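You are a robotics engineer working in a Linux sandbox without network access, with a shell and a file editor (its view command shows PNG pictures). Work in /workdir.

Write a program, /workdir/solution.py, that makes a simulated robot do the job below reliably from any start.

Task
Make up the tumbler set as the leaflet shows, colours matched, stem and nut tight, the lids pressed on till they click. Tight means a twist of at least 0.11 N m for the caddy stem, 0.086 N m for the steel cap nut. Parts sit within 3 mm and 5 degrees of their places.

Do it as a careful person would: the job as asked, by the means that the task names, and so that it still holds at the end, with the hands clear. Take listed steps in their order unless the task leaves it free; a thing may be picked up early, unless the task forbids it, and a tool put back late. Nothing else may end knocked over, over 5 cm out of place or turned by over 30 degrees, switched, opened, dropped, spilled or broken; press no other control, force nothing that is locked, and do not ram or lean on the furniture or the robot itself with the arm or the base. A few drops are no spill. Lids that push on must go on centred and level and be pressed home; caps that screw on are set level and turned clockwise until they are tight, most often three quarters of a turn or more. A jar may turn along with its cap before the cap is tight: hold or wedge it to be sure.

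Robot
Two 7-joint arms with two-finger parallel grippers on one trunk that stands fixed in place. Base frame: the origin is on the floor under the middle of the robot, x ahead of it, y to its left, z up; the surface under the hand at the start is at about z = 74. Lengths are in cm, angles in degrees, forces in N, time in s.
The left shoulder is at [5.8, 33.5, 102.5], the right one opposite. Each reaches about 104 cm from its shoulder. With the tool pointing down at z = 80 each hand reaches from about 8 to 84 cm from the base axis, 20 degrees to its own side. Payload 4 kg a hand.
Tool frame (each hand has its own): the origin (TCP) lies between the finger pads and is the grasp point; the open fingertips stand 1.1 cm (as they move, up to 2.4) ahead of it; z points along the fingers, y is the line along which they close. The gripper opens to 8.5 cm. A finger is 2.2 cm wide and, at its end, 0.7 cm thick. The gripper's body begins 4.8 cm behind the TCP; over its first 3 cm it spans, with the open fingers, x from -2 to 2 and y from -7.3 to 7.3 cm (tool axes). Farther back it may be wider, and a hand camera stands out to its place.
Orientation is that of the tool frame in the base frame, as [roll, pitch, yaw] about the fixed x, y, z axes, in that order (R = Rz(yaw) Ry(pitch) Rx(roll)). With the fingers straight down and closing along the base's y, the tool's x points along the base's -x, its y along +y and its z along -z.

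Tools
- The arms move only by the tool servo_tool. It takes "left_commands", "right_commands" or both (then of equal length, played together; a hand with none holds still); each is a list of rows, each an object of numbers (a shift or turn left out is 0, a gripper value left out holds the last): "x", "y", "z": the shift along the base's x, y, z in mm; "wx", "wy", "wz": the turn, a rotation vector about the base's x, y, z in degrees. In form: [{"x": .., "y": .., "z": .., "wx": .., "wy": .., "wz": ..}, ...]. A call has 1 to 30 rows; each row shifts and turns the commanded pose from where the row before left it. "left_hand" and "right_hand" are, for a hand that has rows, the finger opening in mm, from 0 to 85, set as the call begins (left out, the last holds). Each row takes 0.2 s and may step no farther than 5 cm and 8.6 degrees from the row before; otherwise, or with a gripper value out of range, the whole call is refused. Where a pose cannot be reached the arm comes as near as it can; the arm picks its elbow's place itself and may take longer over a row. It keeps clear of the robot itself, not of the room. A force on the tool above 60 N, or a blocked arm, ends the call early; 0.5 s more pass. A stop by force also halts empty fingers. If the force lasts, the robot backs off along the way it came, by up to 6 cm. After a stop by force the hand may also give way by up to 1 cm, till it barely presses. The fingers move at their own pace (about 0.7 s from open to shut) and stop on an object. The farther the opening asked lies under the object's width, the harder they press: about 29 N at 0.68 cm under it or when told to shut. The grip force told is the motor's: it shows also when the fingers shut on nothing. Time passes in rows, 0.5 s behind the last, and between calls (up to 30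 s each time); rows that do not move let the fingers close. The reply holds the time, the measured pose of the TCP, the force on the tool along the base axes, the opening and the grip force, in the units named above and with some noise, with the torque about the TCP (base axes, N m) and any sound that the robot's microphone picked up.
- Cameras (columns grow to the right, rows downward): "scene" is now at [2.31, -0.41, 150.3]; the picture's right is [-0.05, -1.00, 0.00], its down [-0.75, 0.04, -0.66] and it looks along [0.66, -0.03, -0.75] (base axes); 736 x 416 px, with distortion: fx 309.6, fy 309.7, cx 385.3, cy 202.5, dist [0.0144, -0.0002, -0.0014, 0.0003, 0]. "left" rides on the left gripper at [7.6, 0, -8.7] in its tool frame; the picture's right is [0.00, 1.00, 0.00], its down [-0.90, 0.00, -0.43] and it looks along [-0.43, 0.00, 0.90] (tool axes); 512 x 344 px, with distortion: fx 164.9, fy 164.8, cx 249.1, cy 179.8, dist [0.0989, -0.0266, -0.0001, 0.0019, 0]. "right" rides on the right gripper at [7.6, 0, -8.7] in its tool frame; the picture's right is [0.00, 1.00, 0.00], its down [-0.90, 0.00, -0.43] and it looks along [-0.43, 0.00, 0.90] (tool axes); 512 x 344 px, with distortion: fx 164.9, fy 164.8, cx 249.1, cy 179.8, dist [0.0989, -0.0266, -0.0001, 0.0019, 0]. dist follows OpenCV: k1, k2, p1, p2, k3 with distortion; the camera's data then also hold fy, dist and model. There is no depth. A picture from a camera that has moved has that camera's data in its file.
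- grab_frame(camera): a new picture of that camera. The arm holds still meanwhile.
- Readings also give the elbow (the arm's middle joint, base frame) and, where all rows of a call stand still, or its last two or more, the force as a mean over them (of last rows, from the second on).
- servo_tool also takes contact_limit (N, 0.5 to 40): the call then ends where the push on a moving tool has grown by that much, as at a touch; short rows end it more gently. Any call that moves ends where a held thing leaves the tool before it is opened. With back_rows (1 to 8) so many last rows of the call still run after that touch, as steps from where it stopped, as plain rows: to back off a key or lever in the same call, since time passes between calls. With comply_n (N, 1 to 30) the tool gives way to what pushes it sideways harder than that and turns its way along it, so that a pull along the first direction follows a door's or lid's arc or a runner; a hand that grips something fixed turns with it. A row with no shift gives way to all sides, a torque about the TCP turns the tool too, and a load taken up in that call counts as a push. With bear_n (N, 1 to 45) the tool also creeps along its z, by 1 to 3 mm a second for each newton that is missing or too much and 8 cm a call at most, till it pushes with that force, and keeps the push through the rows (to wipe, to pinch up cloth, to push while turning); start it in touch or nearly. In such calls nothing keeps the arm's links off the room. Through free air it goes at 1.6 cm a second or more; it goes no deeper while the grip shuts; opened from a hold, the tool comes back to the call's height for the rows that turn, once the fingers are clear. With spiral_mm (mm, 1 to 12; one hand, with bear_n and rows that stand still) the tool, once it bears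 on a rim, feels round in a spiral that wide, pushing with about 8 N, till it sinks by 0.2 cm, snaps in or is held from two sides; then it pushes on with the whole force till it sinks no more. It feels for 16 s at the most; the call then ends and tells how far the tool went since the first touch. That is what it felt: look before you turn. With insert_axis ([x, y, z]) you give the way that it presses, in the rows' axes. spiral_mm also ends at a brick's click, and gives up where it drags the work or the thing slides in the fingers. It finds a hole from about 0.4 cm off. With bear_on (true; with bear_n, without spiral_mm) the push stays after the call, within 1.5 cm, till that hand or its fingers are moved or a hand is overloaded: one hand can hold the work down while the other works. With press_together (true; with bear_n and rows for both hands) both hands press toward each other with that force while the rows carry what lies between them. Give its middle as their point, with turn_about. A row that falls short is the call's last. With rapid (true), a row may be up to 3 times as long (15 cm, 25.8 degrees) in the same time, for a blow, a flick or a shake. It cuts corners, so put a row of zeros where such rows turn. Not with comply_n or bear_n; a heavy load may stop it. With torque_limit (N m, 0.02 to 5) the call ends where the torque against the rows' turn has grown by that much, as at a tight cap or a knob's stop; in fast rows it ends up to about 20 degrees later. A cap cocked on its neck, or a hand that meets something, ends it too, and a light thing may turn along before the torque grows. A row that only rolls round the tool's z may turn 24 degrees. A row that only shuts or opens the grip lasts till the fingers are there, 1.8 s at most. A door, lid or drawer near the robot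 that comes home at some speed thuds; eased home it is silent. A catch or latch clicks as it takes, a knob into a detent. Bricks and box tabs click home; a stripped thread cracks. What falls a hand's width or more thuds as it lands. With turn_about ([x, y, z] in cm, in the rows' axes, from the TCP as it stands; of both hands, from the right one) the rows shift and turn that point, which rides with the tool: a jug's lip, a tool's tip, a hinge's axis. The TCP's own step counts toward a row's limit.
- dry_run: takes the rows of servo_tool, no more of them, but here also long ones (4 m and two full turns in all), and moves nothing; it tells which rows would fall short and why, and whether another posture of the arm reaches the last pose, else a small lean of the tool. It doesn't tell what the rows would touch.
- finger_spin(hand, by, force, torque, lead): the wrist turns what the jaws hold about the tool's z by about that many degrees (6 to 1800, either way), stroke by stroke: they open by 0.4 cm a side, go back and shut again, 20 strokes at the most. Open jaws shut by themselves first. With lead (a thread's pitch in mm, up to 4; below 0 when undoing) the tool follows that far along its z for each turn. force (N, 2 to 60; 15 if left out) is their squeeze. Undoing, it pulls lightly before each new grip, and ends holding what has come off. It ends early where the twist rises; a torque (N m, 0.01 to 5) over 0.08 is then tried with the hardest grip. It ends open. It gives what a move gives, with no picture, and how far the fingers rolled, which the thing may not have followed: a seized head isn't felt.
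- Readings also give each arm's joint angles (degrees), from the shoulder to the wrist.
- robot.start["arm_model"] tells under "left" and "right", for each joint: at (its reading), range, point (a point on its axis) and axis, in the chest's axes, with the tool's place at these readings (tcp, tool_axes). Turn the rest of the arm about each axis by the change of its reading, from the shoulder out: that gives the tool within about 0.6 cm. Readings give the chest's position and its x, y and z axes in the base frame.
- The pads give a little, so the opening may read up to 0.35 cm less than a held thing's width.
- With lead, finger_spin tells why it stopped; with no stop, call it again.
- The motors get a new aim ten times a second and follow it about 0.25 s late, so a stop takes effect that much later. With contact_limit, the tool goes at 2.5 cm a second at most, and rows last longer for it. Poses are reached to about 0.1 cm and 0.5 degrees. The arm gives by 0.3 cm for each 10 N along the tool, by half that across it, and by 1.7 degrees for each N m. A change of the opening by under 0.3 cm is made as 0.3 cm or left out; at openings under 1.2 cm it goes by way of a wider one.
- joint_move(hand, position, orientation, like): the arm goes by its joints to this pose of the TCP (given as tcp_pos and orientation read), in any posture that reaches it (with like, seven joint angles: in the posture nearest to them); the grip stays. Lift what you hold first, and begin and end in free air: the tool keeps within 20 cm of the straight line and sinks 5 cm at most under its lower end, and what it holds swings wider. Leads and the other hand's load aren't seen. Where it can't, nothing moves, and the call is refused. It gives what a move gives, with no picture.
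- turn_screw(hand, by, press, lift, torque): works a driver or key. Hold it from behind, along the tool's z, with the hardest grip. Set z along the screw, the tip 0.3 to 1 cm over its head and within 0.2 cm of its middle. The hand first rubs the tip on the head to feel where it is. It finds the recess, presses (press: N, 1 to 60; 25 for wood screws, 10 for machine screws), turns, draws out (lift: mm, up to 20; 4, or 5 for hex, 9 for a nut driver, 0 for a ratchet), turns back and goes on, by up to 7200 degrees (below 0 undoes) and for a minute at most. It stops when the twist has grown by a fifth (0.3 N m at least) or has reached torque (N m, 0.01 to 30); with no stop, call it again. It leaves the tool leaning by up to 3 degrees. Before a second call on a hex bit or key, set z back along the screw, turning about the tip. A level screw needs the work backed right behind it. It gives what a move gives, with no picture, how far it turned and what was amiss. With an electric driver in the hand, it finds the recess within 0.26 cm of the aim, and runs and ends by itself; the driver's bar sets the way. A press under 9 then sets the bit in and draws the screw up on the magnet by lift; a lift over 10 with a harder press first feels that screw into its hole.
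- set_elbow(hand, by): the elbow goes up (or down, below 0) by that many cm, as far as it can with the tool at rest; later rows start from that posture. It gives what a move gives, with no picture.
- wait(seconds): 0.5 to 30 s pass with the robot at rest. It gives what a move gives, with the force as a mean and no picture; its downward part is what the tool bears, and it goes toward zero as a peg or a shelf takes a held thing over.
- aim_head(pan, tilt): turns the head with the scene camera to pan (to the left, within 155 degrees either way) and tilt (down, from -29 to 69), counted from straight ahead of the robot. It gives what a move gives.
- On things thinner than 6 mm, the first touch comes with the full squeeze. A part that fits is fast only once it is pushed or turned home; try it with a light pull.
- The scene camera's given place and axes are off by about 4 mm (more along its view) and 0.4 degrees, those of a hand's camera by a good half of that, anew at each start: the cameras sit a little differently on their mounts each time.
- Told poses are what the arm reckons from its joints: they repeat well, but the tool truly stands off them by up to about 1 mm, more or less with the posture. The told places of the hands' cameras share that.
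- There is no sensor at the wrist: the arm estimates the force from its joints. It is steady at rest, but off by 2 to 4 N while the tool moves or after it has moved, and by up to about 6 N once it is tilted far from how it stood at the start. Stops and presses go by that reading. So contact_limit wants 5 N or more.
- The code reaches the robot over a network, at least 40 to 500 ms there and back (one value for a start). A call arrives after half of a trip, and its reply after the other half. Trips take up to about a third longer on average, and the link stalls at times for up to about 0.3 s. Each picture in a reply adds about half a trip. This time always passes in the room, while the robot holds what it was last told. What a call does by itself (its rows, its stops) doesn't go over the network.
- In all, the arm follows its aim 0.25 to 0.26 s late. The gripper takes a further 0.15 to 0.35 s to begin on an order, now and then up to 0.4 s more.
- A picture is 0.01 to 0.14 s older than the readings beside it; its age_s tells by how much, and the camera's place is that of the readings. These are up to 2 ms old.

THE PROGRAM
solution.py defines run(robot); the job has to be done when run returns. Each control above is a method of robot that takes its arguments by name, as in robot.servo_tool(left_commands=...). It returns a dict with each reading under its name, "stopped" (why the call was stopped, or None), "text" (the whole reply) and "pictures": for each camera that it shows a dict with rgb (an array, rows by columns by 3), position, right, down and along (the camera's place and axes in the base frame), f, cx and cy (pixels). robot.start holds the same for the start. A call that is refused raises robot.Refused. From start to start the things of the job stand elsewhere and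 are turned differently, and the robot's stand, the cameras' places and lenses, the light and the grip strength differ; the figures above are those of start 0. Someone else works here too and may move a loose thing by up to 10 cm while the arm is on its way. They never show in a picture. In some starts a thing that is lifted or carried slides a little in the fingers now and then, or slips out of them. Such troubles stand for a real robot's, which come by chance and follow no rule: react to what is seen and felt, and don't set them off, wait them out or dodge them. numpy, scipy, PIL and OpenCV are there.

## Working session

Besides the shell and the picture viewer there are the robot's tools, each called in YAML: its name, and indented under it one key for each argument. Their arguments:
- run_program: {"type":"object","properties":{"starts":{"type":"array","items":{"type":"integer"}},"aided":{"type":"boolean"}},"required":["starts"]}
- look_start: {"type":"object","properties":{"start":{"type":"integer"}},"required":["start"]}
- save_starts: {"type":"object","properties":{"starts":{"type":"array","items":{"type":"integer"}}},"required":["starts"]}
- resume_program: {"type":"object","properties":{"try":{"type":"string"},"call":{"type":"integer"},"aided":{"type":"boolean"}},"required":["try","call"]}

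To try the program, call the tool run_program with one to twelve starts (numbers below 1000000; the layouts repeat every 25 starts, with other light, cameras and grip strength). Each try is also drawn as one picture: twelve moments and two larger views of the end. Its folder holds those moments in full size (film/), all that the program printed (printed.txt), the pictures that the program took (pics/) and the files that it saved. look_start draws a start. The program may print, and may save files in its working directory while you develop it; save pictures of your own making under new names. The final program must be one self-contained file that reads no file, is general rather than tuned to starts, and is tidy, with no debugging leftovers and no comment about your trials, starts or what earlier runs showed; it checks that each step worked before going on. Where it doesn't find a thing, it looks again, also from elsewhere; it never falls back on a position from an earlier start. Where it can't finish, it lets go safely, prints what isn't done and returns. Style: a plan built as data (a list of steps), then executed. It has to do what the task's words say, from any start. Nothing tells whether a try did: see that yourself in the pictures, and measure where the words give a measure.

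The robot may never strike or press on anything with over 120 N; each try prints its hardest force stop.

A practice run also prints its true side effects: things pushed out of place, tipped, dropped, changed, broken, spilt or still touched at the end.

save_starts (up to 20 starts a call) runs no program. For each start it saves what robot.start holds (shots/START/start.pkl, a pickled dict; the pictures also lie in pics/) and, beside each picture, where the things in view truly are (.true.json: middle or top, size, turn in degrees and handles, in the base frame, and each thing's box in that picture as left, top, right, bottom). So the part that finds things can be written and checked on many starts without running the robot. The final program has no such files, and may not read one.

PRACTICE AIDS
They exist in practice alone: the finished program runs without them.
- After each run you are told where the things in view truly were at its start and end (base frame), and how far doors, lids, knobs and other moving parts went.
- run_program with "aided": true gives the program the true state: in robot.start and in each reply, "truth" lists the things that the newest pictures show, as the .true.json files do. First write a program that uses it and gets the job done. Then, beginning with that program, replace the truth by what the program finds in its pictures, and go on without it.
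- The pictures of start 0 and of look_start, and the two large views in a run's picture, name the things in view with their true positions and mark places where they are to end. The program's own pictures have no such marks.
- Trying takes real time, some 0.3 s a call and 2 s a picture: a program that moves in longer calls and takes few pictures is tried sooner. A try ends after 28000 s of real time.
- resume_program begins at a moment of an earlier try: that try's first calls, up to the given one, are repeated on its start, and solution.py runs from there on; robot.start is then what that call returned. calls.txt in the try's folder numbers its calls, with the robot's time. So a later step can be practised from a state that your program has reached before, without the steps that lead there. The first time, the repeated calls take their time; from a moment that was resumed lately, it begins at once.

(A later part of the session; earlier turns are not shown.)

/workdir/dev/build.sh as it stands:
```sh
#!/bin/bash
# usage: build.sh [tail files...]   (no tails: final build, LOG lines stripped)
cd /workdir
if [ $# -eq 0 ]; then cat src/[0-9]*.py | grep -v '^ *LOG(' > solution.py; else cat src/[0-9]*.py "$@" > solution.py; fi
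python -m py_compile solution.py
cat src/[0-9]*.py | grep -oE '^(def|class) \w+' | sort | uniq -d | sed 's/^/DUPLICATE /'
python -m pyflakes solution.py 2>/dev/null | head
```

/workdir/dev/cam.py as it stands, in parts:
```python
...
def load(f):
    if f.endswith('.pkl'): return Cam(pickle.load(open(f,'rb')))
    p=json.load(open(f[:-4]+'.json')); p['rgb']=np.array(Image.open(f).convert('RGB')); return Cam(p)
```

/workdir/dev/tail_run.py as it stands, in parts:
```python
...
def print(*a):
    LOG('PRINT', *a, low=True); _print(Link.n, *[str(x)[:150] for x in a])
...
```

View /workdir/runs/050_start39/film.png

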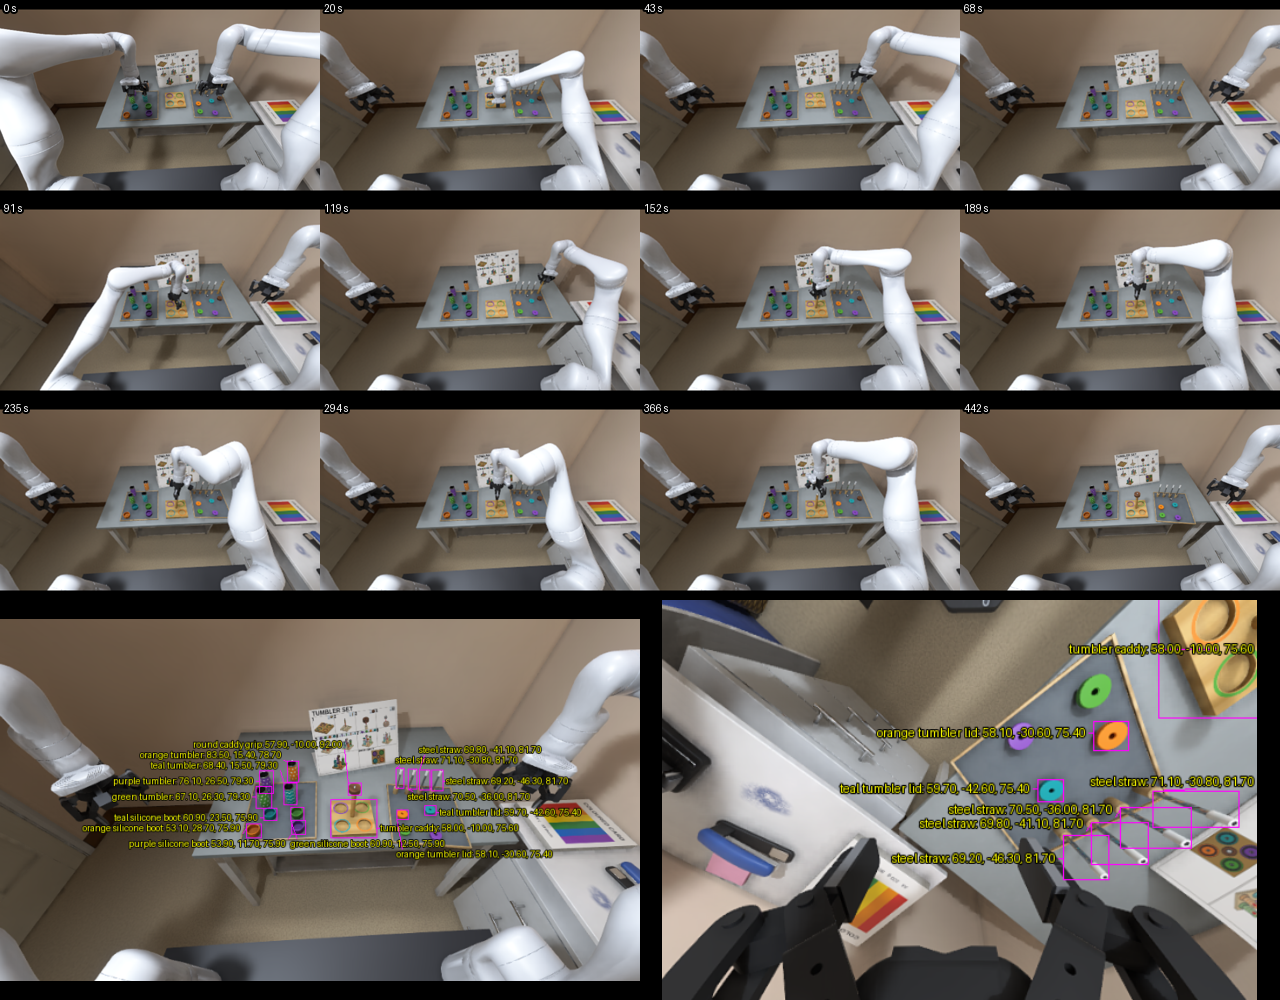

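```bash
cd /workdir
sed -n '190,243p' runs/050_start39/calls.txt | tr '\n' ';'; echo; ls runs/050_start39/pics/*.png | sed 's/.*\///' | sort -n | tail -30 | tr '\n' ' '; sed -n '/^class Arm/,/^# ---/p' src/30_arm.py
```

```text
190 338.7 s servo_tool;191 339.7 s servo_tool;192 344.8 s servo_tool;193 345.2 s grab_frame;194 347.0 s servo_tool;195 348.1 s servo_tool;196 349.8 s servo_tool;197 351.2 s servo_tool;198 352.5 s servo_tool;199 352.8 s grab_frame;200 354.3 s servo_tool;201 354.6 s grab_frame;202 356.1 s servo_tool;203 356.5 s grab_frame;204 358.5 s servo_tool;205 359.8 s servo_tool;206 360.8 s servo_tool;207 362.5 s servo_tool;208 365.9 s servo_tool;209 368.1 s set_elbow;210 372.4 s servo_tool;211 374.0 s servo_tool;212 374.4 s grab_frame;213 376.1 s servo_tool;214 378.3 s servo_tool;215 380.0 s servo_tool;216 381.6 s servo_tool;217 383.8 s servo_tool;218 384.1 s grab_frame;219 387.0 s servo_tool;220 394.2 s servo_tool;221 395.8 s servo_tool;222 396.2 s grab_frame;223 398.1 s servo_tool;224 399.8 s servo_tool;225 401.4 s servo_tool;226 404.3 s servo_tool;227 406.4 s servo_tool;228 408.2 s servo_tool;229 409.9 s servo_tool;230 410.3 s grab_frame;231 413.6 s servo_tool;232 417.7 s servo_tool;233 420.2 s servo_tool;234 421.6 s servo_tool;235 424.1 s servo_tool;236 425.4 s servo_tool;237 427.9 s servo_tool;238 429.3 s servo_tool;239 431.9 s servo_tool;240 433.2 s servo_tool;241 435.8 s servo_tool;242 437.6 s servo_tool;243 441.4 s servo_tool;
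148_right.png 150_right.png 152_right.png 160_right.png 167_right.png 169_right.png 172_right.png 180_right.png 186_right.png 188_right.png 191_right.png 193_right.png 201_right.png 207_right.png 209_right.png 211_right.png 213_right.png 215_right.png 218_right.png 220_right.png 222_right.png 224_right.png 230_right.png 237_right.png 239_right.png 241_right.png 251_right.png 257_right.png 262_right.png 271_right.png class Arm:
    """One arm with its gripper and camera."""

    def __init__(self, link, side):
        self.link, self.side = link, side
        self.chain = Chain(link.robot.start, side)
        self.aim = self.pose
        self.seat = self.pose.inverse() @ View(link.robot.start["pictures"][side]).told
        self.mount = self.balance = self.load = self.hold = self.held_width = None

    def read(self, name):
        return np.array(self.link.readings[f"{self.side}_{name}"], float)

    @property
    def pose(self):
        rotation = Rotation.from_euler("xyz", self.read("orientation"), degrees=True)
        return Pose(self.read("tcp_pos"), rotation.as_matrix())

    @property
    def stance(self):
        return Stance.of(self.pose)

    @property
    def width(self):
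        return float(self.read("width"))

    @property
    def hand(self):
        return Hand(self.chain, self.width, self.load, self.hold)

    @property
    def flipped(self):
        """Whether the shoulder or the wrist is bent the other way round, where its joints soon come to their ends."""
        return self.read("joint angles")[[1, 5]].min() < 0

    def near_turn(self, stance):
        """The stance, with its azimuth counted the short way round from the present one."""
        now = Stance.of(self.aim).azimuth
        return replace(stance, azimuth=now + wrap(stance.azimuth - now))

    def servo(self, rows, **options):
        """Send rows to the arm, and notice if what it holds has left the fingers."""
        reply = self.link.call("servo_tool", **{f"{self.side}_commands": rows}, **options)
        if reply["stopped"] or "bear_n" in options:
            self.aim = self.pose
        if self.load and ("left the tool" in reply["text"] or self.width < self.held_width - 0.7):
            part, self.load = self.load, None
            part.pose = self.pose @ self.hold
            part.lose()
            raise Trouble(f"the {part.name} slipped out of the fingers")
        return reply

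    def play(self, stances, **options):
        """Send the tool through the stances, one row each; returns the last reply."""
        stances = Stance.of(self.aim).line_to(self.near_turn(stances[0]), 4.0) + stances[1:]
        for first in range(0, len(stances), 30):
            rows = []
            for stance in stances[first:first + 30]:
                goal = stance.pose
                twist = Rotation.from_matrix(goal.rot @ self.aim.rot.T).as_rotvec(degrees=True)
                values = np.round(np.r_[10 * (goal.pos - self.aim.pos), twist], 4)
                rows.append(dict(zip(("x", "y", "z", "wx", "wy", "wz"), values.tolist())))
                self.aim = goal
            reply = self.servo(rows, **options)
            if reply["stopped"] or np.linalg.norm(self.pose.pos - self.aim.pos) > 1.5:
                self.aim = self.pose
                break
        return reply

    def sweep(self, corners):
        """Go through free air from corner to corner, putting the elbow back in its place whenever it strays."""
        stride = 3.5 if not self.load else 1.5 if self.load.studied else 2.5
        stances = [stance for pair in zip(corners, corners[1:])
                   for stance in pair[0].line_to(pair[1], stride) + [pair[1]]]
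        while stances:
            self.tidy_elbow()
            count = min(max(self.chain.follow(self.read("joint angles"), stances), 2), len(stances))
            stopped = self.play(stances[:count])["stopped"]
            if stopped or np.linalg.norm(self.pose.pos - stances[count - 1].pos) > 1.5:
                raise Trouble(f"the {self.side} hand did not get through: {stopped or 'out of reach'}")
            stances = stances[count:]
        self.tidy_elbow()

    def glide(self, goal, stride=2.0, **options):
        """Move straight to a stance."""
        return self.play(Stance.of(self.aim).line_to(self.near_turn(goal), stride), **options)

    def stay(self, rows, **options):
        """Rows that stand still."""
        return self.servo([{"x": 0.0}] * rows, **options)

    def spin(self, by, **options):
        """Turn the tool about the upright through its TCP; above zero is anticlockwise from above."""
        count = math.ceil(abs(by) / 8)
        for first in range(0, count, 30):
            if self.servo([{"wz": float(by / count)}] * min(30, count - first), **options)["stopped"]:
                break
        self.aim = self.pose

    def rise(self, by):
        """Go straight up, also after a press, which leaves the arm's own aim lower than the tool."""
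        goal = Stance.of(self.aim).raised(by)
        self.glide(goal, 0.8)
        self.aim = self.pose
        if self.aim.pos[2] < goal.pos[2] - 0.3:
            self.glide(goal, 0.8)

    def settle(self, goal, within=0.06):
        """Come to rest on a stance in free air, as exactly as the joints allow."""
        for _ in range(3):
            goal = self.near_turn(goal)
            self.play(Stance.of(self.aim).line_to(goal, 1.5) + [goal] * 3)
            if np.linalg.norm(self.pose.pos - goal.pos) < within:
                return
            self.aim = self.pose
        if np.linalg.norm(self.pose.pos - goal.pos) > 0.5:
            raise Trouble(f"the {self.side} hand does not get to its place")

    def jaws(self, width):
        """Set the opening and wait for the fingers."""
        for _ in range(2):
            if not self.stay(1, **{f"{self.side}_hand": float(np.clip(10 * width, 0, 85))})["stopped"]:
                break

    def swing_to(self, stance, joints):
        """Go by the joints to a stance, in the posture nearest to the given one."""
        orientation = Rotation.from_matrix(stance.pose.rot).as_euler("xyz", degrees=True)
        self.link.call("joint_move", hand=self.side, position=stance.pos.tolist(), orientation=orientation.tolist(),
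                       like=[float(angle) for angle in joints])
        self.aim = self.pose

    def tidy_elbow(self):
        rise = self.chain.posture(self.pose)[0][2] - self.read("elbow")[2]
        if abs(rise) > 3.0:
            self.link.call("set_elbow", hand=self.side, by=float(rise))
            self.aim = self.pose

    def look(self):
        view = View(self.link.picture(self.side), self.mount, balance=self.balance)
        view.hand = (view.told @ self.seat.inverse(), self.width)
        if self.load:
            self.load.pose = view.hand[0] @ self.hold
        return view
```

```bash
cd /workdir; export OMP_NUM_THREADS=1; python - <<'E'
import cv2, numpy as np, json
t=[]
for n in (230,237,239,241,251,257,262,271):
    try:
        f=f'runs/050_start39/pics/{n}_right'; im=cv2.imread(f+'.png'); j=json.load(open(f+'.json'))
    except Exception as e: print(n,e); continue
    print(n, np.round(j['position'],1), np.round(j['along'],2), np.round(j['right'],2))
    cv2.putText(im,str(n),(5,18),0,0.6,(0,255,255),2); t.append(im)
t=t[-6:]
cv2.imwrite('/tmp/m.png',np.vstack([np.hstack(t[:3]),np.hstack(t[3:6])]))
E
sed -n '/^class Chain/,/^class Link/p' src/30_arm.py | head -90; sed -n '/^def reaches/,/^def [a-z]*(/p' src/40_room.py; sed -n '/    def gap/,$p' src/40_room.py
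```

```text
230 [ 50.6  -9.2 100.4] [ 0.43 -0.05 -0.9 ] [ 0.11  0.99 -0.  ]
237 [51.6 -6.3 99. ] [ 0.37 -0.22 -0.9 ] [ 0.5   0.86 -0.  ]
239 [52.9 -4.6 99. ] [ 0.3  -0.31 -0.9 ] [0.72 0.69 0.  ]
241 [54.6 -3.4 98.9] [ 0.2  -0.38 -0.9 ] [ 0.88  0.47 -0.  ]
251 [ 66.2 -41.8  89.9] [ 0.04 -0.43 -0.9 ] [ 0.99  0.11 -0.  ]
257 [ 66.3 -41.8  85.8] [ 0.04 -0.43 -0.9 ] [ 0.99  0.1  -0.  ]
262 [ 52.3  -5.2 106.7] [ 0.33 -0.28 -0.9 ] [ 0.64  0.77 -0.  ]
271 [ 52.2  -5.3 105.2] [ 0.32 -0.26 -0.91] [0.64 0.77 0.  ]
class Chain:
    """The kinematics of one arm."""

    def __init__(self, start, side):
        model, chest = start["arm_model"][side], np.array(start["chest position"], float)
        self.rest, self.limits = np.array(model["at"], float), np.array(model["range"], float)
        self.points, self.axes = np.array(model["point"]) + chest, unit(np.array(model["axis"], float))
        self.tool = Pose(np.array(model["tcp"]) + chest, np.array(model["tool_axes"], float).T)
        self.shoulder = self.points[1]
        self.outward = 1.0 if side == "left" else -1.0

    def forward(self, joints):
        """The tool's pose and the elbow's place at these joint angles, and how the tool moves with each joint."""
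        link, points, axes = Pose(np.zeros(3)), [], []
        for point, axis, rot in zip(self.points, self.axes, turn(self.axes * (joints - self.rest)[:, None])):
            points.append(link.place(point))
            axes.append(link.rot @ axis)
            link = link @ Pose(point - rot @ point, rot)
        tool = link @ self.tool
        return tool, points[3], np.vstack([np.cross(axes, tool.pos - np.array(points)).T / 100, np.transpose(axes)])

    def follow(self, joints, stances):
        """How many of the stances the arm gets through before a joint nears its end or the elbow strays."""
        lowest, highest = np.minimum(self.limits[:, 0] + 4, joints), np.maximum(self.limits[:, 1] - 4, joints)
        if joints[5] > 0:
            lowest[5] = min(joints[5], LEAST_WRIST_BEND - 6)
        for count, stance in enumerate(stances):
            goal = stance.pose
            for _ in range(5):
                tool, elbow, rates = self.forward(joints)
                miss = np.r_[(goal.pos - tool.pos) / 100, Rotation.from_matrix(goal.rot @ tool.rot.T).as_rotvec()]
                change = np.degrees(rates.T @ np.linalg.solve(rates @ rates.T + 1e-6 * np.eye(6), miss))
                joints = joints + change * min(1.0, 8 / max(abs(change).max(), 1e-9))
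                if abs(change).max() < 2:
                    break
            strayed = count > 8 and np.linalg.norm(elbow - self.posture(goal)[0]) > 14
            if strayed or abs(change).max() > 4 or np.any(joints < lowest - 0.5) or np.any(joints > highest + 0.5):
                return count
        return len(stances)

    def posture(self, pose):
        """Where the elbow and the wrist are at a tool pose, with the elbow swung outward as usual."""
        wrist = pose.pos - WRIST_TO_TCP * pose.axis
        span, line = np.linalg.norm(wrist - self.shoulder), unit(wrist - self.shoulder)
        along = (span ** 2 + UPPER_ARM ** 2 - FOREARM ** 2) / (2 * span)
        across = turn(-line * self.outward * USUAL_SWIVEL) @ unit(UP - line * line[2])
        return self.shoulder + along * line + math.sqrt(max(UPPER_ARM ** 2 - along ** 2, 0)) * across, wrist

    def ease(self, stance):
        """How far a stance lies within the arm's reach and the wrist's bend and twist, in cm; below zero it is out."""
        pose = stance.pose
        elbow, wrist = self.posture(pose)
        forearm, span = unit(wrist - elbow), np.linalg.norm(wrist - self.shoulder)
        bend = angle_between(forearm, pose.axis)
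        twist = angle_between(*(line - forearm * (line @ forearm) for line in (self.shoulder - elbow, pose.axis)))
        return min(LONGEST_REACH - span, span - 32, (WIDEST_WRIST_BEND - bend) / 2,
                   (bend - LEAST_WRIST_BEND) / 2, (WIDEST_WRIST_TWIST - twist) / 2)

    def roll(self, stance):
        """The angle of the last joint at a stance."""
        pose = stance.pose
        elbow, wrist = self.posture(pose)
        hinge = np.cross(wrist - elbow, pose.axis) @ pose.rot
        return math.degrees(math.atan2(-self.outward * hinge[0], -hinge[1]))


@dataclass
class Hand:
    """A gripper at an opening; `load` is the part that it holds, and `hold` that part's pose in the tool frame."""
    chain: Chain
    width: float
    load: Part = None
    hold: Pose = None


class Link:
    def gap(self, hand, stance):
        """How far a hand, with what it holds, would be from everything."""
        gaps = self.hand_gap(stance, hand.width)
        return min(*gaps, self.part_gap(replace(hand.load, pose=stance.pose @ hand.hold)) if hand.load else 3.0)

    def in_sight(self, points, eye):
        """The share of the points that nothing hides from the eye."""
        return 1 - np.mean(np.any([thing.blocks(thing.pose.local(points), thing.pose.local(eye), 0.0)
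                                   for thing in self.things], axis=0))

    def route(self, hand, start, goal):
        """The corners of a free way between two stances, or None.

        An empty hand likes to travel high; a loaded one keeps low and over the table, where a fall does least harm. The
        berth widens away from the ends; more slowly, if a load is not to be got out of a narrow place otherwise.
        """
        chain = hand.chain
        swing = chain.outward * (chain.roll(start) - chain.roll(goal))
        ends = (start, replace(goal, azimuth=start.azimuth + swing + wrap(goal.azimuth - start.azimuth - swing)))
        gaps = [self.gap(hand, end) for end in ends]
        least_ease = min(0.0, chain.ease(start) - 0.1)
        nearest = min(TABLE_FRONT + 3.5, start.pos[0] - 0.5, goal.pos[0] - 0.5) if hand.load else 35.0

        def free(stance):
            apart = [np.linalg.norm((stance.values - end.values) * STANCE_METRIC) for end in ends]
            berth = min(WIDE_BERTH, *(gap - 0.2 + widening * way for gap, way in zip(gaps, apart)))
            return (stance.pos[0] > nearest and chain.ease(stance) > least_ease
                    and (abs(chain.roll(stance)) < 168 or apart[0] < 1.5) and self.gap(hand, stance) > berth)

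        def burden(stance):
            strain = 1 + 0.2 * max(2 - chain.ease(stance), 0)
            if hand.load:
                return strain + 0.04 * (stance.pos[2] - TABLE) + 0.15 * max(TABLE_FRONT + 9 - stance.pos[0], 0)
            return strain + 0.15 * max(92 - stance.pos[2], 0)

        def passable(first, second):
            return all(map(free, middle_first(stances[first].line_to(stances[second], 1.2))))

        for count, spread, widening in ((250, 8, 0.08), (900, 14, 0.08), (500, 8, 0.015)):
            if widening < 0.08 and not (hand.load and gaps[0] < 1.5):
                break
            stances = list(ends) + [stance for stance in waypoints(*ends, count, spread) if free(stance)]
            places = np.array([stance.values for stance in stances]) * STANCE_METRIC
            burdens = np.array([burden(stance) for stance in stances])
            lengths = np.linalg.norm(places - places[:, None], axis=2)
            order = cheapest_way(lengths * (burdens + burdens[:, None]) / 2 + 2, passable)
            if order:
                return [stances[index] for index in order]
        return None


def waypoints(start, goal, count, spread):
    """Stances that a way may pass: straight above its ends, and scattered about and above the line between them."""
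    random = np.random.default_rng(0)
    shares = np.clip(random.uniform(-0.4, 1.4, (count, 1)) + random.normal(0, 0.25, (count, 2)), 0, 1)
    values = start.values + shares[:, [0, 0, 0, 1, 1, 1]] * (goal.values - start.values)
    scatter = random.normal(size=(count, 6)) * [1, 0.7, 1.6, 2, 0, 0] * random.uniform(1, spread, (count, 1))
    scatter[:, 2] = abs(scatter[:, 2])
    values[:, 4:] *= random.choice([1, 1, 0.5, 0], (count, 1))
    return [end.raised(rise) for end in (start, goal) for rise in (2, 4, 7, 10, 14, 19)] + [
        Stance(row[:3], *row[3:]) for row in values + scatter]


def middle_first(items):
    """The items in an order that samples the whole list early."""
    return [items[index - 1] for index in sorted(range(1, len(items) + 1), key=lambda index: -(index & -index))]


def cheapest_way(costs, passable):
    """A cheap chain of points from point 0 to point 1 whose links are passable, or None."""
    passable = cache(passable)
    near = costs <= np.sort(costs, axis=1)[:, :14].max(axis=1)
    near[:2] = True
    links = np.where(near | near.T, costs, np.inf)
    while True:
        total, before = dijkstra(links, indices=1, return_predecessors=True)
        if not np.isfinite(total[0]):
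            return None
        order = [0]
        while order[-1] != 1:
            order.append(int(before[order[-1]]))
        blocked = next((link for link in zip(order, order[1:]) if not passable(*link)), None)
        if blocked is None:
            break
        links[blocked] = links[blocked[::-1]] = np.inf
    for index in range(len(order) - 2, 0, -1):
        first, middle, last = order[index - 1:index + 2]
        if costs[first, last] < costs[first, middle] + costs[middle, last] and passable(first, last):
            del order[index]
    return order
```

View /tmp/m.png

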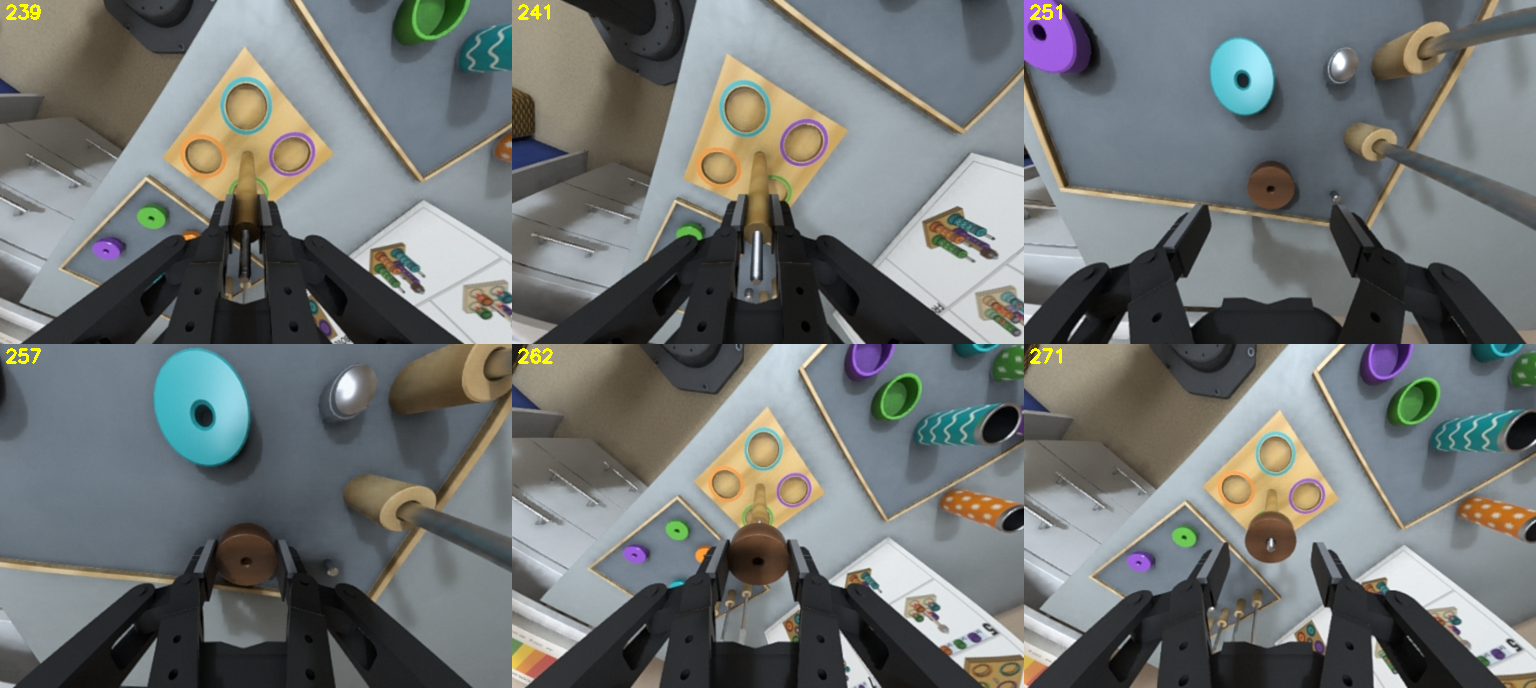

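```bash
cd /workdir; grep -n "    def \|^def \|^class " src/60_job.py | awk -F'[:(]' '{printf "%s:%s; ", $1, $2}' | sed 's/    def //g'; echo; sed -n '/    def way(/,/    def park/p' src/60_job.py | head -70; sed -n '/^def reaches/,/^def landing_tilts/p' src/60_job.py | head -40; cat dev/tail_run.py | head -70; cat dev/lg.sh
```

```text
8:class Fitting; 25:hold_at; 29:hold; 35:odd_holds; 54:serves; 91:def reaches; 111:def pressing_stances; 117:def opening; 122:def clears; 128:def resting_sides; 133:def landing_tilts; 152:class Job; 153:__init__; 160:way; 167:go; 180:park; 182:    follow_route; 197:set_jaws; 204:nearest_arm; 207:arm_for; 213:scene_view; 218:survey; 234:calibrate; 249:look_down; 255:look_over; 271:get_bearings; 289:check_caddy; 295:draw_caddy_near; 299:    pinch; 320:lookouts; 328:viewpoints; 341:look_round; 343:    sides_for; 358:tell_ends; 371:study; 395:find; 418:find_caddy_again; 430:reachable; 436:takings; 445:leavings; 451:landings; 456:    lies_well; 470:free_spots; 481:can_carry; 485:choose_grasp; 505:best_taking; 513:choose_detour; 528:sight_before_taking; 547:grip; 566:grip_crosswise; 577:pick; 604:drags; 621:drag_out; 636:make_room; 646:take; 661:can_deliver; 666:fetch; 692:measure_load; 712:let_go; 720:put_down; 722:    suitable; 744:fitted; 750:seat; 760:part_for; 770:measure_fitted; 779:find_foot; 791:line_up; 808:lower; 815:    short; 834:insert; 848:fit; 858:press_lid; 885:regrip; 887:    stance; 906:stroke; 931:screw_down; 966:back_off; 982:recover; 988:withdraw; 
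    def way(self, arm, choices, rise):
        """The corners of a free way to `rise` above the first of the stances that a hand can get to, or None."""
        room, goals = self.bench.room(arm.load), [stance.raised(rise) for stance in choices]
        goals = [goal for goal in goals
                 if arm.chain.ease(goal) > 0 and abs(arm.chain.roll(goal)) < 166 and room.gap(arm.hand, goal) > 0.05]
        return next(filter(None, (room.route(arm.hand, Stance.of(arm.aim), goal) for goal in goals[:4])), None)

    def go(self, arm, choices, rise=0.0):
        """Take a hand to `rise` above the first of the stances that it can get to; returns that stance."""
        for other in self.arms:
            if other is not arm or other.flipped and not other.load:
                self.park(other)
        corners = self.way(arm, choices, rise)
        LOG("route", arm.side, corners and [c.values.round().astype(int).tolist() for c in corners])
        if corners is None:
            raise Trouble(f"the {arm.side} hand finds no free way")
        arm.sweep(corners)
        arm.settle(corners[-1], within=0.3)
        return arm.near_turn(corners[-1].raised(-rise))

    def park(self, arm):
def reaches(room, arm, stances, width, rise, target, roll=USUAL_ROLL):
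    """Those of the stances to which a hand can come down by `rise`, as (merit, stance), the best first.

    A good one has room round the hand and within its reach, shows the target to the camera, and is near the `roll`.
    """
    found = []
    for stance in stances:
        if abs(stance.lean) > 85 or abs(stance.bank) > 31:
            continue
        ease = min(arm.chain.ease(stance), arm.chain.ease(stance.raised(rise + 1)))
        if ease > 0 and abs(arm.chain.roll(stance)) < 162:
            gaps = np.array([room.hand_gap(stance.raised(height), width) for height in np.linspace(0, rise, 4)])
            gap, above_floor = gaps.min(axis=0)
            if gap > 0.3 and above_floor > 0.12:
                sight = room.in_sight(target + 2 * ring(8), stance.raised(rise).pose.place(arm.seat.pos))
                strain = abs(arm.chain.roll(stance) - roll) / 700 + abs(stance.bank) / 30
                found.append((min(gap, 1.6) + 0.15 * min(ease, 4) + sight - strain, stance))
    return sorted(found, key=lambda entry: -entry[0])


def pressing_stances(point, width, leans):
    """Stances all round that have the fingertips on a point; their lower edge, if the hand leans."""
    stances = [Stance.aimed(point, tip_reach(width), azimuth, lean) for lean in leans for azimuth in range(0, 360, 10)]
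    return [stance.shifted(-1.1 * np.sign(stance.lean) * stance.pose.rot[:, 0]) for stance in stances]


def opening(part):
    """How wide the jaws come for a part: narrowly if it has been studied, since it may lie close to something."""
    return FITTINGS[part.kind].diameter + (TIGHT_SLACK if part.studied else SLACK)


def clears(part, hold, tilt):
    """Whether the hand stays off a level surface on which the held part rests at a tilt."""
    stance = Stance.holding(hold, part.shape.resting(np.zeros(3), 0, tilt), 0)
    return abs(stance.lean) < 75 and stance.pose.place(hand_corners(FITTINGS[part.kind].diameter))[:, 2].min() > 0.08


def resting_sides(part):
    """The sides on which a part may be set down, the most useful first."""
    return ("side", "foot") if part.kind == "straw" else ("foot", "side", "head")

# ---------------- dev helpers -----------------
import pickle, time, io, os
np.set_printoptions(precision=2, suppress=True, linewidth=200)
_LOG = open('log.txt', 'a'); _print = print; ROBOT = [object()]; Link.n = 0; CLOCK = [0]
def LOG(*a, low=False):
    _print('!' if low else ' ', Link.n, round(CLOCK[0]), *a, file=_LOG, flush=True)
def print(*a):
    LOG('PRINT', *a, low=True); _print(Link.n, *[str(x)[:150] for x in a])
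_call = Link.call
def _logged(self, control, **k):
    r = _call(self, control, **k); Link.n += 1; CLOCK[0] = r.get('clock', CLOCK[0])
    if control != 'grab_frame':
        h = k.get('hand') or ('left' if 'left_commands' in k else 'right')
        extra = [l for l in r['text'].split('\n') if not l.startswith(('clock', 'left_', 'right_', 'chest', 'head', 'truth')) and 'joints allow' not in l]
        opts = {a: b for a, b in k.items() if not a.endswith('commands') and a not in ('hand', 'like', 'position', 'orientation')}
        txt = '|'.join(extra).replace('; the commanded pose now lies on the row\'s line, as far along as the tool got', '').replace('the force on the tool changed by as much as was asked', 'touch')[:170]
        LOG('    .', control[:5], h[0], opts or '', r[h + '_tcp_pos'], 'F', r[h + '_force'], 'w', r[h + '_width'], r[h + '_grasp_force'], txt, low=bool(txt) and not txt.endswith(('touch', 'snap')))
    return r
Link.call = _logged
KINDS = ('Job', 'Bench', 'Arm', 'Link', 'Chain', 'Pose', 'Part', 'Caddy', 'Stance', 'View', 'Band')
class _P(pickle.Pickler):
    def persistent_id(self, o):
        if o is ROBOT[0]: return 'robot'
        if isinstance(o, type) and globals().get(o.__name__) is o and o.__name__ in KINDS: return o.__name__
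class _U(pickle.Unpickler):
    def persistent_load(self, n): return ROBOT[0] if n == 'robot' else globals()[n]
def dump(o, name):
    with open(name, 'wb') as f: _P(f).dump(o)
def undump(name):
    with open(name, 'rb') as f: return _U(f).load()
def checkpoint(job, tag):
    job.link.readings.pop('pictures', None); job.n = Link.n; dump(job, f'ck_{tag}.pkl'); LOG('CHECKPOINT', tag)
def restore(robot, path):
    ROBOT[0] = robot; job = undump('/workdir/runs/' + path); Link.n = job.n; JOB[0] = job; return job
JOB = [None]; _look = Arm.look
def _saved_look(arm):
    v = _look(arm)
    dump(dict(pic=arm.link.readings['pictures'][arm.side], mount=arm.mount, balance=arm.balance, hand=v.hand, bench=JOB[0].bench, load=arm.load, hold=arm.hold, truth=arm.link.readings.get('truth')), f'v{Link.n:03d}.pkl')
    return v
Arm.look = _saved_look
_carry_out = carry_out
def carry_out(job, step):
    JOB[0] = job; ROBOT[0] = job.link.robot; k = make_plan().index(step)
    checkpoint(job, f'{k:02d}'); LOG('STEP', k, step.aim, 'cpu', round(time.process_time()))
    return _carry_out(job, step)
def go_on(robot, path, last=99):
    job = restore(robot, path)
    for step in make_plan()[int(path[-6:-4]):last + 1]:
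        if not carry_out(job, step): print('gave up'); break
    return job

_study = Job.study
def _logged_study(job, part, place):
    r = _study(job, part, place)
    for t in job.link.readings.get('truth') or []:
        if part.kind in t['name'] and (part.colour in t['name'] or part.colour not in COLOURS): LOG('   truth', t['centre'], t.get('tilt'), low=True)
    return r
Job.study = _logged_study
#!/bin/bash
# usage: lg.sh RUN_startK first last [width]
awk -v a=$2 -v b=$3 '{n=($1=="!")?$2:$1} n>=a && n<=b' /workdir/runs/$1/log.txt | sed 's/     \. / /; s/  */ /g' | cut -c1-${4:-150}
```

```bash
cd /workdir; sed -n 428,700p src/60_job.py | grep -v " LOG("
```

```text
    # -- picking up and putting down

    def reachable(self, arm, part, stances, width, place, rise, roll):
        """The stances at which a hand can take or leave a part on a place, as (merit, stance), the best first."""
        stacked = [other for other in self.bench.parts if other.pose and flat(other.pose.pos - place) < 1.0]
        return reaches(self.bench.room(part, *stacked), arm, stances, width, rise,
                       place + UP * min(FITTINGS[part.kind].top, rise), roll)

    def takings(self, arm, part, hold, pose, roll=USUAL_ROLL):
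        """The reachable stances round its axis that get a hold on a part at a pose; those that failed count less."""
        level = turn(UP * bearing_of(pose.axis)) @ turn([0, pose.tilt, 0])
        stances = [Stance.of(Pose(pose.pos, level @ turn(UP * spin)) @ hold.inverse()) for spin in range(0, 360, 10)]
        width = opening(replace(part, studied=part.studied and pose is part.pose))
        found = [(merit - sum(stance.apart(other) < 2.5 for other in part.fumbled), stance)
                 for merit, stance in self.reachable(arm, part, stances, width, pose.pos, LIFT, roll)]
        return sorted(found, key=lambda entry: -entry[0])

    def leavings(self, arm, part, hold, place, rise, tilt=0.0, roll=USUAL_ROLL):
        """The reachable stances in which a held part touches down on a place."""
        stances = [Stance.holding(hold, part.shape.resting(place, azimuth, tilt), azimuth)
                   for azimuth in range(0, 360, 10)]
        return self.reachable(arm, part, stances, FITTINGS[part.kind].diameter + SLACK, place, rise, roll)

    def landings(self, arm, part, hold, side):
        """The ways in which a hand can set a part down on one of its sides, as (free spot, tilt, stances).

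        A part that is laid down does not point away from the robot, so that it can be stood up from there.
        """
        def lies_well(stance):
            lying = part.shape.resting(spot + UP, bearing_of((stance.pose @ hold).axis), 90)
            return lying.axis[0] < 0.35 and room.part_gap(replace(part, pose=lying)) > 0.95

        room, tilts = self.bench.room(part), landing_tilts(part, hold, side)
        spots = self.free_spots(part, min(part.shape.height / 2, 4.5) if side == "side" else 0) if tilts else []
        for tilt, spot in product(tilts, spots[:20] + spots[20::6]):
            stances = [stance for _, stance in self.leavings(arm, part, hold, spot + 0.3 * UP, HOVER, tilt)
                       if side != "side" or lies_well(stance)]
            if side == "side" and part.shape.slender:
                yield from ((spot, tilt, [stance]) for stance in stances[::3])
            elif len(stances) > 1:
                yield spot, tilt, stances

    def free_spots(self, part, reach):
        """Level places with room for a part, or for a thing of some reach, those handiest for both arms first."""
        bench, room, reach = self.bench, self.bench.room(part), max(reach, part.shape.radius, 2.0)
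        spots = grid(np.arange(52.0, 76, 2), bench.caddy.pose.pos[1] + np.arange(-44.0, 45, 2), [0])
        spots[:, 2] = room.floor(spots)
        level = np.all([room.floor(spots + (reach + 1.5) * spoke) == spots[:, 2] for spoke in ring(12)], axis=0)
        tall = room.points[room.points[:, 2] > TRAY_RIM + 0.1]
        return sorted((spot for spot in spots[level & (spots[:, 2] <= TRAY_FLOOR)]
                       if flat(tall - spot).min() > reach + 2.5 and flat(room.points - spot).min() > reach + 1.5),
                      key=lambda spot: max(flat(spot - arm.chain.shoulder) for arm in self.arms))

    def can_carry(self, arm, part, hold, take, leave):
        hand = Hand(arm.chain, FITTINGS[part.kind].diameter, part, hold)
        return self.bench.room(part).route(hand, take.raised(LIFT), leave) is not None

    def choose_grasp(self, part, pose, goal, rise):
        """The arm, the hold and its stances that take a part from a pose straight to `rise` above a place; or None.

        It is a usual hold, unless the part is slender and has fallen over.
        """
        fitting, fallen, choices = FITTINGS[part.kind], part.shape.slender and pose.tilt > 20, []
        holds = [(-0.12 * rank, fitting.hold(lean)) for rank, lean in enumerate(fitting.leans)]
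        if fallen:
            holds += [(worth - 3, hold) for group in fitting.odd_holds(replace(part, pose=pose))
                      for worth, hold in group[:2] if fitting.serves(hold)]
        for arm, (worth, hold) in product(self.arms, holds):
            leaving = self.takings(arm, part, hold, pose) and self.leavings(arm, part, hold, goal, rise)
            taking = leaving and self.takings(arm, part, hold, pose, arm.chain.roll(leaving[0][1]))
            if len(taking) > (0 if fallen else 1) and len(leaving) > 1:
                choices.append((worth + taking[:2][-1][0] + leaving[1][0], arm, hold, taking, leaving[0][1]))
        for _, arm, hold, taking, leave in sorted(choices, key=lambda choice: -choice[0])[:4]:
            if self.can_carry(arm, part, hold, taking[0][1], leave.raised(rise)):
                return arm, hold, [stance for _, stance in taking]
        return None

    def best_taking(self, arm, part, holds):
        """The first of a few of these holds that a hand can get on a part, as (merit, arm, hold, stances); or None."""
        for worth, hold in holds[::len(holds) // 6 + 1]:
            taking = self.takings(arm, part, hold, part.pose)
            if taking:
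                return worth + taking[0][0] - abs(taking[0][1].lean) / 90, arm, hold, [stance for _, stance in taking]
        return None

    def choose_detour(self, part):
        """The arm, any hold and its stances that take a part to a free spot, if possible to stand there; or None."""
        fitting = FITTINGS[part.kind]
        usual, odd = [[(-lean / 80, fitting.hold(lean))] for lean in (0, 10, 20, 30)], list(fitting.odd_holds(part))
        for groups, side in [(groups, side) for side in resting_sides(part) for groups in (usual, odd)]:
            groups = [[(worth, hold) for worth, hold in holds
                       if any(clears(part, hold, tilt) for tilt in landing_tilts(part, hold, side))]
                      for holds in groups]
            choices = filter(None, (self.best_taking(arm, part, holds) for holds in groups for arm in self.arms))
            for _, arm, hold, stances in sorted(choices, key=lambda choice: -choice[0])[:12]:
                ends = (leavings[0].raised(HOVER) for *_, leavings in islice(self.landings(arm, part, hold, side), 2))
                if any(self.can_carry(arm, part, hold, stances[0], end) for end in ends):
                    return arm, hold, stances
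        return None

    def sight_before_taking(self, arm, part):
        """Measure a part from just above; returns whether it is still at its place. If in doubt, it is lost."""
        bench, view, before = self.bench, arm.look(), part.pose
        bench.note_moves(view, part)
        if part.studied:
            freedom = Freedom((0.2, 0.2, 0.05, 1, 1, 1), pivot=UP * part.shape.height / 2)
            fit = measure([view], part, before, freedom, bench.things(part))
            part.pose, seen = fit.pose if fit.good else before, fit.support > 0.3 or fit.points < 20
        elif part.kind == "straw":
            fit = measure([view], part, before, Freedom((1, 1, 0.001, 2, 2, 0.001)), bench.things(part), 0.5)
            part.pose, seen = fit.pose, fit.good
        else:
            support = bench.sighted(view, part) or bench.sighted(view, part, 11.0, 0.75)
            seen = support > (0 if part.kind == "nut" or flat(part.pose.pos - before.pos) > 1.0 else 0.5)
        if not seen:
            part.lose()
        return seen and flat(part.pose.pos - before.pos) < 1.0

    def grip(self, arm, part, stance):
        """Come down to a stance and shut the jaws on a part; if that fails, the part has to be looked at again."""
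        fitting = FITTINGS[part.kind]
        try:
            arm.jaws(opening(part))
            arm.glide(stance.raised(0.5), 0.6, contact_limit=10)
            if arm.pose.pos[2] > stance.pos[2] + 0.9:
                raise Trouble(f"the fingers met something on their way to the {part.name}")
            arm.settle(stance)
            arm.jaws(0)
            if not fitting.diameter - fitting.give - 0.45 < arm.width < fitting.diameter + 0.3:
                part.misread += (part.pose,)
                raise Trouble(f"the jaws missed the {part.name}")
        except Trouble:
            part.fumbled += (stance,)
            part.lose()
            raise

    def grip_crosswise(self, arm, part, hold, stance):
        """Grip a part anew at right angles, which centres it between the pads both ways; returns the new stance."""
        part.pose = stance.pose @ hold
        arm.jaws(opening(part))
        arm.rise(LIFT)
        stances = [other for _, other in self.takings(arm, part, hold, part.pose, arm.read("joint angles")[6])]
        stances.sort(key=lambda other: abs(other.pose.rot[:, 1] @ stance.pose.rot[:, 1]) // 0.25)
        stance = self.go(arm, stances, LIFT)
        self.grip(arm, part, stance)
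        return stance

    def pick(self, part, arm, hold, stances):
        """Take a part from one of the stances and lift it, unless it turns out to have been moved."""
        fitting, before = FITTINGS[part.kind], part.pose
        self.set_jaws(arm, (OPEN, opening(part)), stances[0].raised(LIFT))
        stance = self.go(arm, stances, LIFT)
        if not self.sight_before_taking(arm, part):
            return
        stance = arm.near_turn(Stance.of(part.pose @ before.inverse() @ stance.pose))
        if part.kind == "straw" and part.pose.tilt > 60:
            room = self.bench.room(part)
            deeper = next(stance.raised(-more) for more in (0.25, 0.12, 0.0)
                          if not more or min(room.hand_gap(stance.raised(-more), opening(part))) > 0.15)
            stance, hold = deeper, deeper.pose.inverse() @ stance.pose @ hold
        spread = (0.2, 0.03, 0.2, 0.3, 2.0) if part.studied else (0.3, 0.03, 0.001, 0.001, 0.001)
        self.grip(arm, part, stance)
        if part.kind == "nut" and abs(lean_of(hold)) < 1:
            jaws, stance = stance.pose.rot[:, 1], self.grip_crosswise(arm, part, hold, stance)
            spread = (0.03 + 0.3 * abs(jaws @ stance.pose.rot[:, 1]), 0.03, 0.001, 0.001, 0.001)
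        part.squash = min(1.0, (arm.width + 0.1) / fitting.diameter) if part.kind == "boot" else 1.0
        arm.load, arm.hold, arm.held_width, part.turned = part, arm.pose.inverse() @ stance.pose @ hold, arm.width, 0.0
        arm.hold.pos[1] = 0.0
        fit = self.measure_load(arm, arm.look(), spread, slid=part.studied)
        if part.studied and fit.support < 0.28 and fit.points >= 40:
            self.let_go(arm, None, opening(part))
            raise Trouble(f"the {part.name} is not between the pads as it should be")
        arm.play(stance.line_to(stance.raised(1.0), 0.3) + stance.raised(1.0).line_to(stance.raised(LIFT), 0.6))

    def drags(self, part):
        """The ways to draw a lying part along its length with the shut fingertips, as (arm, stances, shift).

        Those that lead away from the caddy come first, and of them the long ones.
        """
        room, along = self.bench.room(part), unit(part.pose.axis * [1, 1, 0])
        along *= math.copysign(1, along @ (part.middle - self.bench.caddy.pose.pos))
        for shift in along * grid([1, -1], DRAGS).prod(axis=1)[:, None]:
            moved = replace(part, pose=part.pose.shifted(shift))
            if moved.middle[0] > TABLE_FRONT + 2 and room.part_gap(moved) > -0.5:
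                for arm, height in product(self.arms, np.linspace(0.7, part.shape.height - 0.7, 11)):
                    top = part.pose.place(UP * height) + UP * part.shape.radius
                    stances = [stance for stance in pressing_stances(top, 0, (0, 15, 35, 55))
                               if all(room.hand_gap(stance.shifted(share * shift), 0)[0] > 0.3 for share in (0, 1, 0.5))
                               and arm.chain.ease(stance.shifted(shift)) > 0]
                    yield arm, [stance for _, stance in reaches(room, arm, stances, 0, 2.0, top)], shift

    def drag_out(self, part):
        """Drag a slender part out of a narrow place, after which it has to be found again; returns whether it can."""
        for arm, stances, shift in self.drags(part):
            if stances:
                arm.jaws(0)
            if self.way(arm, stances, 2.0):
                arm.glide(self.go(arm, stances, 2.0).raised(-0.6), 0.15, contact_limit=5)
                arm.glide(arm.stance.shifted(shift), 0.3, bear_n=DRAG_PRESS, insert_axis=[0, 0, -1])
                part.pose = part.pose.shifted(shift)
                part.lose()
                arm.rise(2.0)
                return True
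        return False

    def make_room(self, part, shifted):
        """Pick up a neighbour of a part that is not among those `shifted` already; returns whether there is one."""
        for other in sorted(self.bench.loose(part, *shifted), key=lambda other: flat(other.middle - part.middle)):
            if other.kind in FITTINGS and not other.shape.slender and flat(other.middle - part.middle) < ELBOW_ROOM - 2:
                choice = self.choose_detour(other)
                if choice:
                    self.pick(other, *choice)
                    return True
        return False

    def take(self, part, goal, rise, shifted):
        """Pick a part up, if possible so that it can go straight to the goal.

        If it is hemmed in, come down a little beside it, so that the jaws draw it clear; or drag it out; or make room.
        """
        pose, choice = part.pose, self.choose_grasp(part, part.pose, goal, rise)
        for aside in (0, 0.4, -0.4) if part.studied and 60 < pose.tilt < 120 else (0,):
            part.pose = pose.shifted(aside * unit(np.cross(UP, pose.axis)))
            choice, part.pose = choice or self.choose_detour(part), pose
        if choice:
            self.pick(part, *choice)
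        elif not (part.shape.slender and 60 < pose.tilt < 120 and self.drag_out(part) or self.make_room(part, shifted)):
            part.lose()
            raise Trouble(f"neither hand can take the {part.name}")

    def can_deliver(self, arm, goal, rise):
        """Whether a hand holds its part in a way that is fit for putting it in, and can get to the goal with it."""
        return (FITTINGS[arm.load.kind].serves(arm.hold)
                and self.way(arm, [stance for _, stance in self.leavings(arm, arm.load, arm.hold, goal, rise)], rise))

    def fetch(self, part, goal, rise):
        """Get a part into a hand that can take it to the goal and return that arm; None if it turns out to be there."""
        shifted = []
        for _ in range(20):
            arm = next((arm for arm in self.arms if arm.load), None)
            if arm and arm.load is not part:
                shifted.append(arm.load)
                self.put_down(arm, lambda pose: part.pose is None or flat(pose.pos - part.middle) > ELBOW_ROOM)
            elif arm and self.can_deliver(arm, goal, rise):
                return arm
            elif arm:
                self.put_down(arm, lambda pose: self.choose_grasp(part, pose, goal, rise))
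            elif part.pose is None:
                self.find(part, goal)
                if part.pose is None:
                    raise Trouble(f"the {part.name} is not to be found")
            elif self.bench.lost():
                other = self.bench.lost()[0]
                self.find(other)
                other.last_seen = None
            elif np.linalg.norm(part.pose.pos - goal - UP * FITTINGS[part.kind].proud) < 0.4 and part.pose.tilt < 4:
                return None
            else:
                self.take(part, goal, rise, shifted)
        raise Trouble(f"the {part.name} does not get into a hand")

    def measure_load(self, arm, view, spread=(0.1, 0.03, 0.1, 0.3, 1.0), slid=False):
        """Measure how the held part sits between the pads: along them, across them, in height and in tilt.

        If it may have `slid`, it is also looked for farther from where it sat; but not a straw, which is seen too much
        along its length for that.
        """
        part, tool = arm.load, view.hand[0]
        freedom, others = between_pads(part, tool, spread), self.bench.things(part, self.bench.caddy)
        fit = measure([view], part, part.pose, freedom, others)
```

```bash
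cd /workdir; export OMP_NUM_THREADS=1; bash dev/build.sh dev/tail_run.py; tail -3 solution.py
```

```text
        if part.kind in t['name'] and (part.colour in t['name'] or part.colour not in COLOURS): LOG('   truth', t['centre'], t.get('tilt'), low=True)
    return r
Job.study = _logged_study
```

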